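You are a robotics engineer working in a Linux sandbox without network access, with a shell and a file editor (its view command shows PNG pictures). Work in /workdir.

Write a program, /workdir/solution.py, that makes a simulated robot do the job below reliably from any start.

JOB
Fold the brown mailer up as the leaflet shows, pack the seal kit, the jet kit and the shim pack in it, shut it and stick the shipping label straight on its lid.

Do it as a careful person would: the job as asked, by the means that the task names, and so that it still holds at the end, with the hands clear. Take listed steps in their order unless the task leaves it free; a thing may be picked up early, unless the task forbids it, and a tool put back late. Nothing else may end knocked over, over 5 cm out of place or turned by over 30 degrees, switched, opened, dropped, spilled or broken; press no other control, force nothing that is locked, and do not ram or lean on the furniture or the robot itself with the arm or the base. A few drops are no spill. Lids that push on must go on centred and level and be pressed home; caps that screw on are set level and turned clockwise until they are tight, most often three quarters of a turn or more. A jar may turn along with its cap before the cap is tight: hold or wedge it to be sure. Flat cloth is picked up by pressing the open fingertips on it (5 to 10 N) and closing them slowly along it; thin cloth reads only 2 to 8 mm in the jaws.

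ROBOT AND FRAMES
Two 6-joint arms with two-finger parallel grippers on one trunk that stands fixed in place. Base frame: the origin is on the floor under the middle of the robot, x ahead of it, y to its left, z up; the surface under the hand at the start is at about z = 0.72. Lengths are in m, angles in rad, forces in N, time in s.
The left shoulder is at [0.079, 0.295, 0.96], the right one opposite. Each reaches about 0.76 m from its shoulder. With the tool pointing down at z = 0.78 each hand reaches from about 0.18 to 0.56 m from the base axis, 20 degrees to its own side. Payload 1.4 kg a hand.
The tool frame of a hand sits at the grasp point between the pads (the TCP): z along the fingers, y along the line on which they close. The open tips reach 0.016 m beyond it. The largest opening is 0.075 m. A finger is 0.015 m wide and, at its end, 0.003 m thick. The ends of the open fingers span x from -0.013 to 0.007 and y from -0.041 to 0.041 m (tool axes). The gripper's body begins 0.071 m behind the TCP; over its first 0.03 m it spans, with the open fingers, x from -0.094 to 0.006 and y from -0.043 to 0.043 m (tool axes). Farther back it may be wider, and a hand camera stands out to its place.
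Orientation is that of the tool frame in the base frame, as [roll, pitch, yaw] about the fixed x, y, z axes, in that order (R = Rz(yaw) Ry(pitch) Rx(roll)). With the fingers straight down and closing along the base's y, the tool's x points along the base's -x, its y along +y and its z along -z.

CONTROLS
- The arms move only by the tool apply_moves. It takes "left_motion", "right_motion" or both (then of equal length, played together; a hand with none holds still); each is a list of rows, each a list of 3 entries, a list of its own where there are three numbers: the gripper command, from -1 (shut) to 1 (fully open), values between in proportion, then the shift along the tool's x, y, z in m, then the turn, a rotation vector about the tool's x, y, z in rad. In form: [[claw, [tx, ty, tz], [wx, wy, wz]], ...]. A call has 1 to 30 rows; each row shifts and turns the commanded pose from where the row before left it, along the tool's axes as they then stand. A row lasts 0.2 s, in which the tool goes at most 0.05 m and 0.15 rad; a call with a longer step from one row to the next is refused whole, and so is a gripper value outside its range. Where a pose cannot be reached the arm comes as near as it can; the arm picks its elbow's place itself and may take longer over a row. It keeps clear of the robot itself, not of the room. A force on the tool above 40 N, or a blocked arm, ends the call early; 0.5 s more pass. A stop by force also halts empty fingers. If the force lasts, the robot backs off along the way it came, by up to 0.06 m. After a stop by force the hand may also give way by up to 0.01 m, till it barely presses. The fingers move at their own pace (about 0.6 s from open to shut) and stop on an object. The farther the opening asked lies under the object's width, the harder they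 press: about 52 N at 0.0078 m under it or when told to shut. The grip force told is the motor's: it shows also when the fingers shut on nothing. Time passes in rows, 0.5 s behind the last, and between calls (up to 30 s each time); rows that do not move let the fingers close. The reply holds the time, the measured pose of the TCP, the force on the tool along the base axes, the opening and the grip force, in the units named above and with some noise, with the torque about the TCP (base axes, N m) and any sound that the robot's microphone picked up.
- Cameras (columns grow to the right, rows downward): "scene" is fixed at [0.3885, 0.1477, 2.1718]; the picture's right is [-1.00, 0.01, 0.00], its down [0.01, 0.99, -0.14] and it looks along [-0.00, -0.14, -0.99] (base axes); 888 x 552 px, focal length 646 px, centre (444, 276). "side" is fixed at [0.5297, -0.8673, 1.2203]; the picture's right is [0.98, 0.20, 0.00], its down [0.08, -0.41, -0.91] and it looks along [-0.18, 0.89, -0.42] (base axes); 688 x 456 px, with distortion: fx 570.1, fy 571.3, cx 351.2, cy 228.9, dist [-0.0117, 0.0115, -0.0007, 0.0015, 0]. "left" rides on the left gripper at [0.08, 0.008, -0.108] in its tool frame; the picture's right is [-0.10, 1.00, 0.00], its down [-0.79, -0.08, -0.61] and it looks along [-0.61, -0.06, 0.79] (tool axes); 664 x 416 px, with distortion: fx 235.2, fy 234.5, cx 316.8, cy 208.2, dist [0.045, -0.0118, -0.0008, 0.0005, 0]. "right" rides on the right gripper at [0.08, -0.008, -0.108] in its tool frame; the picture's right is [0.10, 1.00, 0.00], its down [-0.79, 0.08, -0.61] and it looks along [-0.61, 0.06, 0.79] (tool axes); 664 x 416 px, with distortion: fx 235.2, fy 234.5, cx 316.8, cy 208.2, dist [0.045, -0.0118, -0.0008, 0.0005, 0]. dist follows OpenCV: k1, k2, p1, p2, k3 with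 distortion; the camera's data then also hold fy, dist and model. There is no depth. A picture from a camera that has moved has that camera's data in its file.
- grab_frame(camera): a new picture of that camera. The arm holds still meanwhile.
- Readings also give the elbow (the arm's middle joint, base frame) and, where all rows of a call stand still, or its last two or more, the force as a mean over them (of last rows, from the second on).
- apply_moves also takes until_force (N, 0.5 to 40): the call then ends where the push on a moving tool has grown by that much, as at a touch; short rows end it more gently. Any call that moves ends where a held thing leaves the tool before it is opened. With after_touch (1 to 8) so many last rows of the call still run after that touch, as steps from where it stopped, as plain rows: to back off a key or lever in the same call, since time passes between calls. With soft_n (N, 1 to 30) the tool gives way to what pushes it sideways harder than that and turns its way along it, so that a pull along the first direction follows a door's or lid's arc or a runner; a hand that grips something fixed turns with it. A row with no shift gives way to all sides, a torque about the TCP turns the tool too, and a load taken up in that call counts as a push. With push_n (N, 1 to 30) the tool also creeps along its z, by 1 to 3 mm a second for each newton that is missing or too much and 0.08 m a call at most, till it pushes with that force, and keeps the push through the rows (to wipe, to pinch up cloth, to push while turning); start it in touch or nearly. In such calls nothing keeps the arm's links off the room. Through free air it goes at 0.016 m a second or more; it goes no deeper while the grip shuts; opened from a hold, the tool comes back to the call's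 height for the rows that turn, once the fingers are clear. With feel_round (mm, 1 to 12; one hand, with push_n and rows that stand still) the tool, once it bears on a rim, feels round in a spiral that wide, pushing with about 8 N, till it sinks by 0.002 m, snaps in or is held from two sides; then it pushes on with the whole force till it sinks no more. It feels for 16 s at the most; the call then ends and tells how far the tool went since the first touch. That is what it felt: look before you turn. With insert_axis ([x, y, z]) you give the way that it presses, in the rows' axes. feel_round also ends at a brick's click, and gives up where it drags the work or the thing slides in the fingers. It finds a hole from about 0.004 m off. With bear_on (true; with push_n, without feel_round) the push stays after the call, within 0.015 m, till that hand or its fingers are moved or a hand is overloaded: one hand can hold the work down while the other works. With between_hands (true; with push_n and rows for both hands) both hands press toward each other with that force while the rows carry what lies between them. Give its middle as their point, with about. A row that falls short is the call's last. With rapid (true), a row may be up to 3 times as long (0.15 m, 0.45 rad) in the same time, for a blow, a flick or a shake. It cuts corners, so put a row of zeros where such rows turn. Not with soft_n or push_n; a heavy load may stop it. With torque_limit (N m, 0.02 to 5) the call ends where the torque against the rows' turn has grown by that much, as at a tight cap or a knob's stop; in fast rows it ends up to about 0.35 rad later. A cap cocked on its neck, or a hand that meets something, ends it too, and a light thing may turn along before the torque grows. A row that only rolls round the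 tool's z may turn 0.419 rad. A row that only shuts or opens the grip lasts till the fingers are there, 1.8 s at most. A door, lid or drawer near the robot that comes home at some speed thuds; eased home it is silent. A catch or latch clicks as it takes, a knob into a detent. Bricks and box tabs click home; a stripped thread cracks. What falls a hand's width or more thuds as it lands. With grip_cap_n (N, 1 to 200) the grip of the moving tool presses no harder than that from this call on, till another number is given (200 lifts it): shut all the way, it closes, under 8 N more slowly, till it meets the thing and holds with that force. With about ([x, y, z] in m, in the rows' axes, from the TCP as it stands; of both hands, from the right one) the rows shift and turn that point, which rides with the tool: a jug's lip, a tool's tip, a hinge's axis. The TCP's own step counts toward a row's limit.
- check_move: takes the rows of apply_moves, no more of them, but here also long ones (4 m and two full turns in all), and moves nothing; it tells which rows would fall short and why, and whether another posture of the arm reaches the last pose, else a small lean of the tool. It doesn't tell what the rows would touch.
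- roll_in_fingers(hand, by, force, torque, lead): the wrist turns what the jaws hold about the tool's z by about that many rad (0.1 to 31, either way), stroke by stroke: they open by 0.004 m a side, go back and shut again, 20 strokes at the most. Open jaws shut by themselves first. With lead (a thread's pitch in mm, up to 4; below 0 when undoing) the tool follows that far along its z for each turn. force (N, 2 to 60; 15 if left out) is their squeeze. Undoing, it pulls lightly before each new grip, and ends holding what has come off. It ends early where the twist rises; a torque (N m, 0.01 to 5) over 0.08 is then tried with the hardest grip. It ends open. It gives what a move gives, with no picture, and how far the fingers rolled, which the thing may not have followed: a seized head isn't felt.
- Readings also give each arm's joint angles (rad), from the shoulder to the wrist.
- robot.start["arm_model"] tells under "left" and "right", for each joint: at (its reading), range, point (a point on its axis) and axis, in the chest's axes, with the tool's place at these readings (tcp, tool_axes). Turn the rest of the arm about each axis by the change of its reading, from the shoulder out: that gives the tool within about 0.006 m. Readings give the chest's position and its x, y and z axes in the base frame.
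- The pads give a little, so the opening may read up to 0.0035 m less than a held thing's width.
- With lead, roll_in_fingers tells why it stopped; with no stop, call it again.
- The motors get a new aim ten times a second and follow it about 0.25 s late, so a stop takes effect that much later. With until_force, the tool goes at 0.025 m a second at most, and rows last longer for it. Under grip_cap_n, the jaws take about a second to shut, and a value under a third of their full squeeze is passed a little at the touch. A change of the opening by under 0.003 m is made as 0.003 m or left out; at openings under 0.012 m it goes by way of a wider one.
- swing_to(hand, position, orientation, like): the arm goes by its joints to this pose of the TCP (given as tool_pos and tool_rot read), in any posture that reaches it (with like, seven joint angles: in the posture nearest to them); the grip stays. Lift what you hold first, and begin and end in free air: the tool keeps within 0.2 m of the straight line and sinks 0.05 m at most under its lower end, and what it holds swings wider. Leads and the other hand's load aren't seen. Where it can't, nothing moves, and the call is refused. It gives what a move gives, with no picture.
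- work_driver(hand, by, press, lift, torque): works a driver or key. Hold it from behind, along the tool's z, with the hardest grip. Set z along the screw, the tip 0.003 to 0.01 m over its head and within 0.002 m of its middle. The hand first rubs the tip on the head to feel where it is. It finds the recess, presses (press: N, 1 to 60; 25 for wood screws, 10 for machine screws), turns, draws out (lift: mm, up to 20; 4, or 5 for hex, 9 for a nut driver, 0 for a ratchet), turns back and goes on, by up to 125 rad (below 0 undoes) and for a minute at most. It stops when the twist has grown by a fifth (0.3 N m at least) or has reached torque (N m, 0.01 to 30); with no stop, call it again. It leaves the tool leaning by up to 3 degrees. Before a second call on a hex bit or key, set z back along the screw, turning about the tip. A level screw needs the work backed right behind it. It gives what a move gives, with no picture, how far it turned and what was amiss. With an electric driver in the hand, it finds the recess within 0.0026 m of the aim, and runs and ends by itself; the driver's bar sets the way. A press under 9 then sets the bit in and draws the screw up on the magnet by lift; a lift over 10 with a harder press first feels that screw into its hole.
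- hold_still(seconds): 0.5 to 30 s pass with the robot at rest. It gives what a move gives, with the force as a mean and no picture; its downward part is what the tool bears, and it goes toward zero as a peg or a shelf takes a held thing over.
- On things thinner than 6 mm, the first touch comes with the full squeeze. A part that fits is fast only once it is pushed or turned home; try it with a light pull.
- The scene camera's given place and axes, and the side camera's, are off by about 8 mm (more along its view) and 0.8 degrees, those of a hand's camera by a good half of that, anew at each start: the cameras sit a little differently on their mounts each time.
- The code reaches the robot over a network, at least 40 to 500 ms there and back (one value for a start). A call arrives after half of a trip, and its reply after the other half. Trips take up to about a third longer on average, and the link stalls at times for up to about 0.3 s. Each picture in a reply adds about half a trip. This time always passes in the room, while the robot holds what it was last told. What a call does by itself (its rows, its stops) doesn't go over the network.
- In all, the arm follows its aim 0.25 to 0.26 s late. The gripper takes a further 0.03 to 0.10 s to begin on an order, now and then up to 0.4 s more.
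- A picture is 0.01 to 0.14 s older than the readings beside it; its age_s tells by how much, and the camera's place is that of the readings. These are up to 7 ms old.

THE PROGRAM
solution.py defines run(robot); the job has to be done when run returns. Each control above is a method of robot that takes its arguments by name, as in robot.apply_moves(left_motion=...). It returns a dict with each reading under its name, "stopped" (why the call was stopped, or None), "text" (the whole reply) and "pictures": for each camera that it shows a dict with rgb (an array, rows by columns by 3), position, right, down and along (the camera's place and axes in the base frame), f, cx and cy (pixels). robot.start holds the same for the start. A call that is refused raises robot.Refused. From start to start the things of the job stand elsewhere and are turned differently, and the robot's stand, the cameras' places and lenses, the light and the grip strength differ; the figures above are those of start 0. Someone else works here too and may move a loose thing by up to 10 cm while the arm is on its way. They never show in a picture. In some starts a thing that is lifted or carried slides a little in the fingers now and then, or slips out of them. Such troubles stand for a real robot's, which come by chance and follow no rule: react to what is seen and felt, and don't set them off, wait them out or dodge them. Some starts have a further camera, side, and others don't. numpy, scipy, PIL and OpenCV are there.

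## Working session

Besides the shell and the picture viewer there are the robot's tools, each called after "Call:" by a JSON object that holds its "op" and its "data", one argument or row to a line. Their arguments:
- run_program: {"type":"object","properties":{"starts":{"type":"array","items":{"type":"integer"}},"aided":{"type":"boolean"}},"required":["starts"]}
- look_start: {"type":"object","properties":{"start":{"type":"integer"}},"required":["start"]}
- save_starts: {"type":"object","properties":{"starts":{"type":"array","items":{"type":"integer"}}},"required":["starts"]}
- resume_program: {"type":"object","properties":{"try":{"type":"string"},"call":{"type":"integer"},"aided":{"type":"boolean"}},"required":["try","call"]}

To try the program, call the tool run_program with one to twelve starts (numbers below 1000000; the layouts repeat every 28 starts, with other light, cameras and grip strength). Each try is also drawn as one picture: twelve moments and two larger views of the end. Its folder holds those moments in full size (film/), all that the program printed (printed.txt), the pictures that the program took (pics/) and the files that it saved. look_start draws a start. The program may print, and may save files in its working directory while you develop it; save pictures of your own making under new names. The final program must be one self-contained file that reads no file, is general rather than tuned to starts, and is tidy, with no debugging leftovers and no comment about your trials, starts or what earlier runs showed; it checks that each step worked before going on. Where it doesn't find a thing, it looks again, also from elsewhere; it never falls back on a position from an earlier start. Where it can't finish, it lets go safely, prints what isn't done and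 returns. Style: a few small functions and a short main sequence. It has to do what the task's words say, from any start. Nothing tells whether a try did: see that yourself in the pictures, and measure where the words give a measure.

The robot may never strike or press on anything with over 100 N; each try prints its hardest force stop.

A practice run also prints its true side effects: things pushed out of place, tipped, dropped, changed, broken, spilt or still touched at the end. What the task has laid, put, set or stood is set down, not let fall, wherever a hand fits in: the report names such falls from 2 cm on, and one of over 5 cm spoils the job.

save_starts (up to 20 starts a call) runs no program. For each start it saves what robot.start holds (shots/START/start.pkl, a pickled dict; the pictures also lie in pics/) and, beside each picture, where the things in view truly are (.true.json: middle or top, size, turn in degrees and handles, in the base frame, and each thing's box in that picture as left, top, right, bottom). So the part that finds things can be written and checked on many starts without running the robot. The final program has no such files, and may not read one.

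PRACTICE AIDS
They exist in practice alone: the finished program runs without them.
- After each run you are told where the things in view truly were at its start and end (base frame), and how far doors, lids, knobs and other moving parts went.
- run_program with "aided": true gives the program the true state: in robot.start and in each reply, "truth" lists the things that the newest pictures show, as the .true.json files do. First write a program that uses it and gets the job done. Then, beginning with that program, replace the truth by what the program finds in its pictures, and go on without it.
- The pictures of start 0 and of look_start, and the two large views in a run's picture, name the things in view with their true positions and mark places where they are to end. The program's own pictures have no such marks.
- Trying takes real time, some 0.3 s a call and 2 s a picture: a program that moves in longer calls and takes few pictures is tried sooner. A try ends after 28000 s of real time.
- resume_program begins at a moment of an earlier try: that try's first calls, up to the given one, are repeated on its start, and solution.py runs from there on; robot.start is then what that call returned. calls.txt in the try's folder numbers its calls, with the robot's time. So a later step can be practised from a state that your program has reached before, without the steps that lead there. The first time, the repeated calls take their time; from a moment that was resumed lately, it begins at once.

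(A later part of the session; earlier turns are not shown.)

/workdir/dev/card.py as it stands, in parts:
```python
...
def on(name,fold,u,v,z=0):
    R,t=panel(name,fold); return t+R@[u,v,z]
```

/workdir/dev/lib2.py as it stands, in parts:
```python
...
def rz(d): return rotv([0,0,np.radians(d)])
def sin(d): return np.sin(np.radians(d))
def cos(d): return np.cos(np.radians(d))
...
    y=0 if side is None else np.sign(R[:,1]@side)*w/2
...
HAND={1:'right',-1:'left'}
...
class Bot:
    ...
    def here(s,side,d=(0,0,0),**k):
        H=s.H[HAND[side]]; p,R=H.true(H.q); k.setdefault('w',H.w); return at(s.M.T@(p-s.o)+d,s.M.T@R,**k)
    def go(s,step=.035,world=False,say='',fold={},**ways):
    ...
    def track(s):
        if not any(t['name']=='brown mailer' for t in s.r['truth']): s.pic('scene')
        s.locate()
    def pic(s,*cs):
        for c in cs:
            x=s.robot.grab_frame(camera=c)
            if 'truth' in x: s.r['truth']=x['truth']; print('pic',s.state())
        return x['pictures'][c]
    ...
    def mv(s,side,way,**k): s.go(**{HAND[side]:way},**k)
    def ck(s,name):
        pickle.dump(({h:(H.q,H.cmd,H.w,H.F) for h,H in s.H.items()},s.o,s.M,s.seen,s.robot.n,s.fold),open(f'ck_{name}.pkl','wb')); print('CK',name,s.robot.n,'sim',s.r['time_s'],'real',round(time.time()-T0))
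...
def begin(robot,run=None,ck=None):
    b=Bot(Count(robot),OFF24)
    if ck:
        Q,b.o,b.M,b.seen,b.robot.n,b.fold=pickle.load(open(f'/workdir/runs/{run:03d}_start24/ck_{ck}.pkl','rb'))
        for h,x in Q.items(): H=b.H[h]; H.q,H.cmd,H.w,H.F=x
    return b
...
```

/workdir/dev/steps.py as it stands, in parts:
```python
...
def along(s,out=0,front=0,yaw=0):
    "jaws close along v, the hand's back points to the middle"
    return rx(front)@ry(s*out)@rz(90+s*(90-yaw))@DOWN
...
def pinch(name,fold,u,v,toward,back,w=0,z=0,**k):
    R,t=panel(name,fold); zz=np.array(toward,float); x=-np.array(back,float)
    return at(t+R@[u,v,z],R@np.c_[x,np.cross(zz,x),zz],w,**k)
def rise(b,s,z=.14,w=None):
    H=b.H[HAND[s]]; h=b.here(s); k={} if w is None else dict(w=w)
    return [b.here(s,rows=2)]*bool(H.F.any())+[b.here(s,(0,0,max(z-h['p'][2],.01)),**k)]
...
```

View /workdir/tmp/a.png

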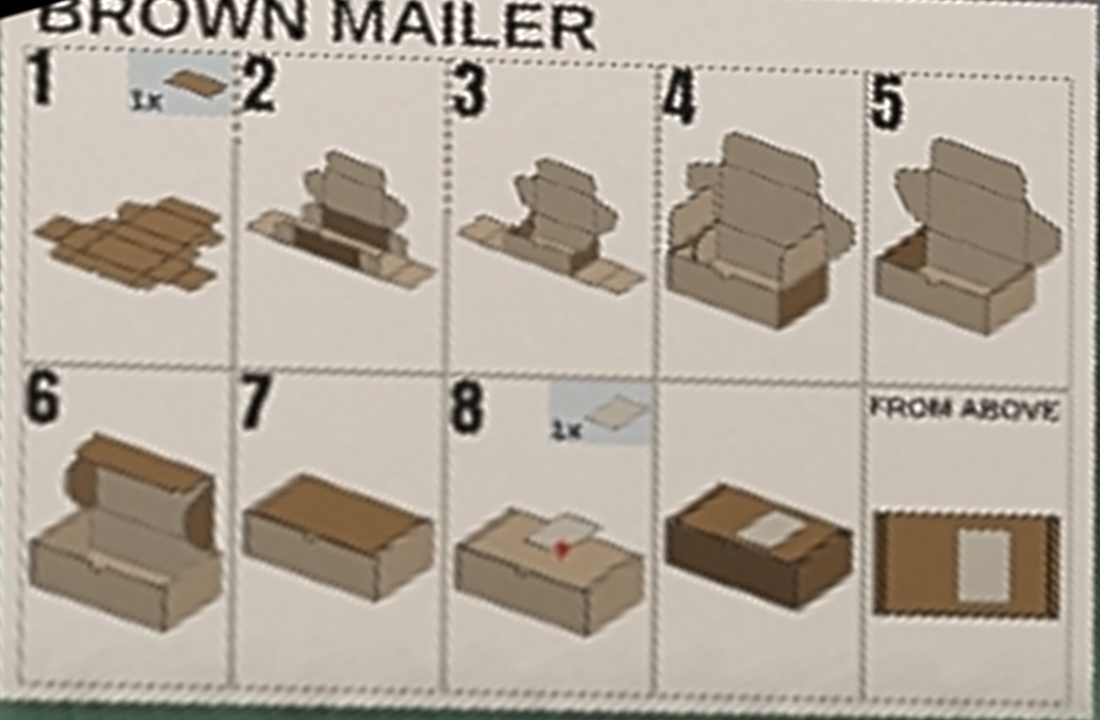

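```bash
cd /workdir
cat >> dev/steps.py <<'E'
BOX={'front wall':90,'back wall':90,**{h+' '+n:a for h in HAND.values() for n,a in(('front ear',90),('back ear',90),('outer wall',90),('wall top',85),('inner wall',95))}}
def tuck_grip(s,ta=0,w=0,r=.046,L=0,t=25,u=.02,**k):
    return pinch('tuck flap',{**BOX,'lid':L,'tuck flap':ta},s*u,.2515+r,-V*cos(t)-s*U*sin(t),V*sin(t)-s*U*cos(t),w,**k)
def hold_tuck(b,s):
    b.mv(s,rise(b,s,.29)+[tuck_grip(s,0,.045,.10),tuck_grip(s,0,.045),tuck_grip(s,rows=4),tuck_grip(s,F=-8*Z)],say='tuck',grip_cap_n=200)
def wing(b,s,r=.046,z=.142):
    R=along(s,68); n=HAND[s]+' lid wing'
    A=lambda u,v,w=.052,z=z,**k:at((s*u,v,z),R,w,-V,**k)
    C=lambda a:A(.0915+r*cos(a)+.003*sin(a),.0615-r*sin(a)+.005*cos(a),F=-3*(V*cos(a)+s*U*sin(a)),step=.012)
    b.mv(s,[A(.2,.0,z=.17),A(.19,.078),A(.14,.078)],say='behind')
    b.mv(s,[C(a) for a in(0,20,40,60,75,90)],say='sweep',fold={n:90})
    b.mv(s,[A(.055,.0155,F=-3*s*U,step=.012),A(.055,.0155,F=-3*s*U)],say='in',fold={n:128})
    b.mv(s,[A(.055,.049,.014,F=-1*s*U,rows=4),A(.055,.049,.014,rows=6)],say='squeeze',fold={n:164})
    b.mv(s,[A(.055,.0155,rows=3),A(.10,.0155),A(.17,.0155)],say='off',fold={n:90})
def close(b,r=.046):
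    def K(L,ta,l,w=.03,k=1,**o):
        N=.23/r*k; T=(.24-N*(.119*cos(ta)+r))/(.119*sin(ta)); a=L+ta
        return at(on('tuck flap',{**BOX,'lid':L,'tuck flap':ta},.0,.2515+r,-.00135),along(1,20,l),w,V,F=N*(-V*cos(a)-Z*sin(a))+T*(Z*cos(a)-V*sin(a)),**o)
    P=lambda L,N=0,h=0,**o:at(on('lid',{**BOX,'lid':L},-.025,.1326+.034,-.00135)+h*Z,along(-1,45,-8),0,F=-N*(Z+.3*V*cos(L)),**o)
    b.mv(1,[tuck_grip(1,a,F=-4*Z) for a in np.linspace(0,75,6)],say='turn',fold={'tuck flap':75})
    b.mv(1,[K(2,80,72,.016,rows=2),K(5,92,58),K(15,95,48)],say='open',fold={'tuck flap':95,'lid':15})
    b.go(right=[K(30,92,45,k=.8,step=.012),K(45,88,45,k=.65,step=.012),K(45,88,45,k=.65)],left=[dict(P(45,h=.1),p=P(45)['p']+[-.12,.02,.08],rows=3)],say='down',fold={'tuck flap':88,'lid':45})
    b.mv(-1,[P(45,h=.04),P(45,h=.008,step=.015),P(48,4,step=.006)],say='land')
    b.go(right=[K(47,100,45,step=.008),K(49,114,45,step=.008),K(49,114,45)],left=[P(48,4),P(49,6)],say='tuck in',fold={'tuck flap':114,'lid':49})
    b.go(right=[K(58,113,45,rows=3),K(68,110,45,rows=3)],left=[P(58,8,rows=3),P(68,9,rows=3)],say='enter',fold={'tuck flap':110,'lid':68})
    b.go(right=[b.here(1,(0,-.015,.01),rows=2),b.here(1,(.02,-.03,.08),rows=3)],left=[P(75,12,rows=2),P(90,16,rows=3),P(90,16,rows=3)],say='shut',fold={'tuck flap':90,'lid':90})
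    b.mv(-1,[P(90,0,rows=2),P(90,0,.08)],say='off')
E
dev/mk <<'E' | cut -c1-170
def run(robot):
    b=begin(robot,64,'m'); b.track(); b.fold=dict(BOX)
    if 'watch' in b.r: b.o=np.array([.404,0,.72]); b.M=rz(-87)
    for s in(1,-1):
        hold_tuck(b,-s); wing(b,s)
        if s==1: b.mv(-s,[tuck_grip(-s,rows=2),tuck_grip(-s,0,.045,rows=2),tuck_grip(-s,0,.045,.11),at((-.2,0,.26),along(-1,40),.05)],say='let go'); b.mv(s,[at((.2,.03,.28),along(1,30),.045)])
    b.pic('scene'); b.ck('n')
    close(b); b.pic('scene','side'); b.ck('o')
E
```

```text
['']
['run:337', 'hold_tuck:310', 'mv:135', 'go:87', 'plan:58'] RuntimeError('left cannot reach [0.46   0.0369 1.0112] 0.06377865425098997 [ 0.5225  0.9109  0.2668  1.5059  1.

mock time 0 calls 0
```

```bash
cd /workdir && ls && ls runs | tail -5
```

```text
dev
pics
runs
shots
solution.py
start0
tmp
060_start24
061_start24
062_start24
063_start24
064_start24
```

```bash
cd /workdir && cat dev/lib2.py && cat dev/card.py && cat dev/mk
```

```text
import numpy as np, cv2, pickle, time
from scipy.spatial.transform import Rotation as Rot
T0=time.time()
np.set_printoptions(linewidth=200,suppress=True,precision=4)
TABLE=0.72; TIP=0.016; OPEN=.075
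KP=np.array([80,80,80,10,10,10.])
U,V,Z=np.eye(3)
def rotv(v):
    v=np.asarray(v,float); a=np.linalg.norm(v)
    if a<1e-12: return np.eye(3)
    k=v/a; K=np.array([[0,-k[2],k[1]],[k[2],0,-k[0]],[-k[1],k[0],0]])
    return np.eye(3)+np.sin(a)*K+(1-np.cos(a))*K@K
def logr(R): return Rot.from_matrix(R).as_rotvec()
def rx(d): return rotv([np.radians(d),0,0])
def ry(d): return rotv([0,np.radians(d),0])
def rz(d): return rotv([0,0,np.radians(d)])
def sin(d): return np.sin(np.radians(d))
def cos(d): return np.cos(np.radians(d))
DOWN=np.diag([-1.,1,-1])
def at(p,R,w=OPEN,side=None,F=(0,0,0),rows=1,step=None,grip=None,h=0):
    y=0 if side is None else np.sign(R[:,1]@side)*w/2
    return dict(p=np.array(p,float)-R[:,1]*y,R=R,w=w if grip is None else grip,F=np.array(F,float),rows=rows,step=step,y=y,h=h)
HAND={1:'right',-1:'left'}
K6=[0,1,3,4,5,6]
class Hand:
    def __init__(s,start,h,off):
        m=start['arm_model'][h]; c=np.array(start['chest position']); s.name=h
        s.at=np.array(m['at'])[K6]; s.rng=np.array(m['range'])[K6]; s.pt=np.array(m['point'])[K6]+c; s.ax=np.array(m['axis'])[K6]
        s.ax/=np.linalg.norm(s.ax,axis=1)[:,None]
        s.tcp=np.array(m['tcp'])+c; s.R=np.array(m['tool_axes']).T; s.R=Rot.from_matrix(s.R).as_matrix(); s.off=np.radians(off)
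        s.q=np.array(start[h+'_joint angles'])[K6]; s.cmd=s.q; s.w=OPEN; s.F=np.zeros(3)
    def fk(s,q):
        R=np.eye(3); t=np.zeros(3); P=[];A=[]
        for i in range(6):
            P.append(R@s.pt[i]+t); A.append(R@s.ax[i])
            Ri=rotv(s.ax[i]*(q[i]-s.at[i])); t=t+R@(s.pt[i]-Ri@s.pt[i]); R=R@Ri
        return R@s.tcp+t,R@s.R,np.array(P),np.array(A)
    def true(s,q):
        p,R,_,_=s.fk(q+s.off); return p+R[:,2]*TIP,R
    def ik(s,p,R,q):
        p=p-R[:,2]*TIP; q=np.array(q)
        for _ in range(60):
            p0,R0,P,A=s.fk(q+s.off); e=np.r_[p-p0,0.3*logr(R@R0.T)]
            if np.linalg.norm(e)<2e-5: break
            J=np.vstack([np.cross(A,p0-P).T,0.3*A.T])
            d=J.T@np.linalg.solve(J@J.T+1e-4*np.eye(6),e); d*=min(1,0.4/np.abs(d).max())
            q=np.clip(q+d,s.rng[:,0]+.03,s.rng[:,1]-.03)
        return q,np.linalg.norm(e)
    def load(s,q,F,y=0,h=0):
        p,R,P,A=s.fk(q+s.off); return q+np.cross(A,p+R@[0,y,TIP-h]-P)@F/KP
    def plan(s,way,step,turn=.13):
        q=s.q; p,R=s.true(q); out=[]; F=s.F; c0=s.cmd; y=getattr(s,'y',0)
        for w in way:
            p1,R1,F1=w['p'],w['R'],w['F']
            v=logr(R.T@R1); n=int(np.ceil(max(w['rows'],np.linalg.norm(p1-p)/(w['step'] or step),np.linalg.norm(v)/turn,np.linalg.norm((F1-F)*[1,1,.4])/4)))
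            for i in range(1,n+1):
                q,e=s.ik(p+(p1-p)*i/n,R@rotv(v*i/n),q)
                if e>1e-3: raise RuntimeError(f'{s.name} cannot reach {p+(p1-p)*i/n} {e} {q}')
                f=F+(F1-F)*i/n; c=s.load(q,f,y+(w['y']-y)*i/n,w['h']); (a,A),(b,B)=s.fk(c0)[:2],s.fk(c)[:2]
                m=int(max(np.linalg.norm(b-a)/.046,np.linalg.norm(logr(A.T@B))/.14))+1
                out+=[(q,c0+(c-c0)*j/m,w['w'],f) for j in range(1,m+1)]; c0=c
            p,R,F=p1,R1,F1; y=s.y=w['y']
        return out
    def rows(s,plan):
        out=[]; p,R=s.fk(s.cmd)[:2]
        for q,c,w,f in plan:
            p1,R1=s.fk(c)[:2]; out.append([float(w/.0375-1),(R.T@(p1-p)).tolist(),logr(R.T@R1).tolist()]); p,R=p1,R1
        s.q,s.cmd,s.w,s.F=plan[-1]
        return out
SHORT={'front wall':'F','back wall':'B','lid':'LID','lid tuck':'TK'}
class Bot:
    def __init__(s,robot,off):
        s.robot=robot; s.r=robot.start; s.seen={}; s.fold={}
        st=pickle.load(open('/workdir/shots/24/start.pkl','rb'))
        s.H={h:Hand(st,h,off[h]) for h in('left','right')}
        if any(t['name']=='brown mailer' for t in s.r.get('truth',[])): s.locate()
    def locate(s):
        t=[t for t in s.r['truth'] if t['name']=='brown mailer'][0]
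        s.o=np.array([*t['centre'][:2],TABLE]); s.M=rz(t['yaw'])
    def W(s,w): return dict(w,p=s.o+s.M@w['p'],R=s.M@w['R'],F=s.M@w['F'])
    def tip(s,h):
        p,R=s.H[h].true(np.array(s.r[h+'_joint angles'])[K6]); return s.M.T@(p-s.o)
    def here(s,side,d=(0,0,0),**k):
        H=s.H[HAND[side]]; p,R=H.true(H.q); k.setdefault('w',H.w); return at(s.M.T@(p-s.o)+d,s.M.T@R,**k)
    def go(s,step=.035,world=False,say='',fold={},**ways):
        opts={k:ways.pop(k) for k in list(ways) if k not in('left','right')}
        plans={h:s.H[h].plan([w if world else s.W(w) for w in way],step) for h,way in ways.items()}
        n=max(map(len,plans.values()))
        plans={h:[p[min(i,len(p)-1)] for i in range(n)] for h,p in plans.items()}
        f0=dict(s.fold); s.fold.update(fold)
        if 'watch' in s.r: s.r['watch'](s,plans,say,f0,s.fold)
        s.done=1
        for i in range(0,n,30):
            rows={h+'_motion':s.H[h].rows(p[i:i+30]) for h,p in plans.items()}
            s.r=s.robot.apply_moves(**rows,**opts)
            if 'short' in s.r['text']: raise RuntimeError(say+s.r['text'][-400:]+s.sound())
            if s.r['stopped']: 
                print('STOP',n,s.r['stopped'][:70])
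                for h,H in s.H.items(): H.q=H.cmd=np.array(s.r[h+'_joint angles'])[K6]; H.F=np.zeros(3)
                s.done=(i+int(s.r['stopped'].split('row ')[1].split()[0].strip(':,')))/n
                if not opts.get('until_force') and 'left the tool' not in s.r['stopped']: raise RuntimeError('stop')
                break
            if s.sound(): print(s.sound())
        if say=='': return
        t=[t for t in s.r.get('truth',[]) if t['name']=='brown mailer']
        print(say,end=' ')
        for h in ways:
            c=s.M.T@(s.H[h].true(s.H[h].q)[0]-s.o); t=s.tip(h); f=lambda x:','.join(f'{a:.0f}' for a in x)
            print(h[0],f(t*1000),'e',f((t-c)*1000),'F',f(s.M.T@s.r[h+'_force']),f"w{s.r[h+'_grip_width']*1000:.0f}",end=' ')
        print(s.state())
    def sound(s):
        return ' '.join(l for l in s.r['text'].split('\n') if l and not l.startswith(('left_','right_','time_s','chest','left joints','right joints')))[:300]
    def state(s):
        o=[]
        for t in s.r.get('truth',[]):
            n=t['name']
            if n=='brown mailer':
                d=s.M.T@(np.array(t['centre'])-s.o)*1000; y=(t['yaw']-np.degrees(np.arctan2(s.M[1,0],s.M[0,0]))+180)%360-180
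                o.append(f"M{d[0]:.0f},{d[1]:.0f},{d[2]:.0f}/{y:.0f}/{t['tilt']}")
            elif 'now' in t:
                n=n[13:]; n=SHORT.get(n,''.join(w[0] for w in n.split()))
                if abs(t['now']-s.seen.get(n,0))>1.4: o.append(n+f"={t['now']:.0f}"); s.seen[n]=t['now']
        return ' '.join(o)
    def track(s):
        if not any(t['name']=='brown mailer' for t in s.r['truth']): s.pic('scene')
        s.locate()
    def pic(s,*cs):
        for c in cs:
            x=s.robot.grab_frame(camera=c)
            if 'truth' in x: s.r['truth']=x['truth']; print('pic',s.state())
        return x['pictures'][c]
    def wait(s,t):
        s.r=s.robot.hold_still(seconds=t); print('wait',s.state())
    def ang(s,n): return [t['now'] for t in s.r['truth'] if t['name']=='brown mailer '+n][0]
    def mv(s,side,way,**k): s.go(**{HAND[side]:way},**k)
    def ck(s,name):
        pickle.dump(({h:(H.q,H.cmd,H.w,H.F) for h,H in s.H.items()},s.o,s.M,s.seen,s.robot.n,s.fold),open(f'ck_{name}.pkl','wb')); print('CK',name,s.robot.n,'sim',s.r['time_s'],'real',round(time.time()-T0))
class Count:
    def __init__(s,robot,n=0): s.r=robot; s.n=n; s.start=robot.start
    def __getattr__(s,k):
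        def f(**a): s.n+=1; return getattr(s.r,k)(**a)
        return f
def begin(robot,run=None,ck=None):
    b=Bot(Count(robot),OFF24)
    if ck:
        Q,b.o,b.M,b.seen,b.robot.n,b.fold=pickle.load(open(f'/workdir/runs/{run:03d}_start24/ck_{ck}.pkl','rb'))
        for h,x in Q.items(): H=b.H[h]; H.q,H.cmd,H.w,H.F=x
    return b
OFF24={'right':[-.19,.87,-.45,2.09,2.52,3.08],'left':[-.47,.16,.56,.23,.88,5.01]}
def both(half): return half+[(-u,v) for u,v in half[::-1]]
PANELS={'base':(None,U,0,both([(.1035,-.0615),(.1035,.0615)])),
 'front wall':('base',-V,.0615,both([(.1,-.1325),(.1,-.0615)])),
 'back wall':('base',V,.0615,both([(.1,.0615),(.1,.1326)])),
 'lid':('back wall',V,.1326,both([(.0915,.1326),(.0915,.2515)])),
 'tuck flap':('lid',V,.2515,both([(.0873,.2515),(.0873,.298),(.085,.307),(.079,.3135),(.069,.316)]))}
for s_,n_ in HAND.items():
    for m_,par_,d_,o_ in[('front ear','front wall',.1,[(.1,-.13),(.134,-.13),(.158,-.116),(.158,-.0645),(.1,-.0645)]),
      ('back ear','back wall',.1,[(.1,.0645),(.158,.0645),(.158,.116),(.134,.13),(.1,.13)]),
      ('outer wall','base',.1035,[(.1035,-.0625),(.1743,-.0625),(.1743,.0625),(.1035,.0625)]),
      ('wall top',n_+' outer wall',.1743,[(.1743,-.0595),(.181,-.0595),(.181,.0595),(.1743,.0595)]),
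      ('inner wall',n_+' wall top',.181,[(.181,-.0595),(.2505,-.056),(.2505,.056),(.181,.0595)]),
      ('lid wing','lid',.0915,[(.0915,.1345),(.11,.1405),(.125,.15),(.141,.167),(.154,.187),(.154,.223),(.0915,.2435)])]:
        PANELS[n_+' '+m_]=(par_,s_*U,d_,[(s_*u,v) for u,v in o_][::s_])
def panel(name,fold):
    parent,out,d,_=PANELS[name]
    if parent is None: return np.eye(3),Z*.00135
    R,t=panel(parent,fold); T=rotv(np.cross(out,Z)*np.radians(fold.get(name,0)))
    return R@T,t+R@(out*d-T@out*d)
def on(name,fold,u,v,z=0):
    R,t=panel(name,fold); return t+R@[u,v,z]
#!/bin/bash
# usage: dev/mk <<'E' (run function) E
cd /workdir; cat > dev/main.py; cat dev/lib2.py dev/card.py dev/steps.py dev/main.py > solution.py; python3 dev/mock.py 24; rm -f ck_*
```

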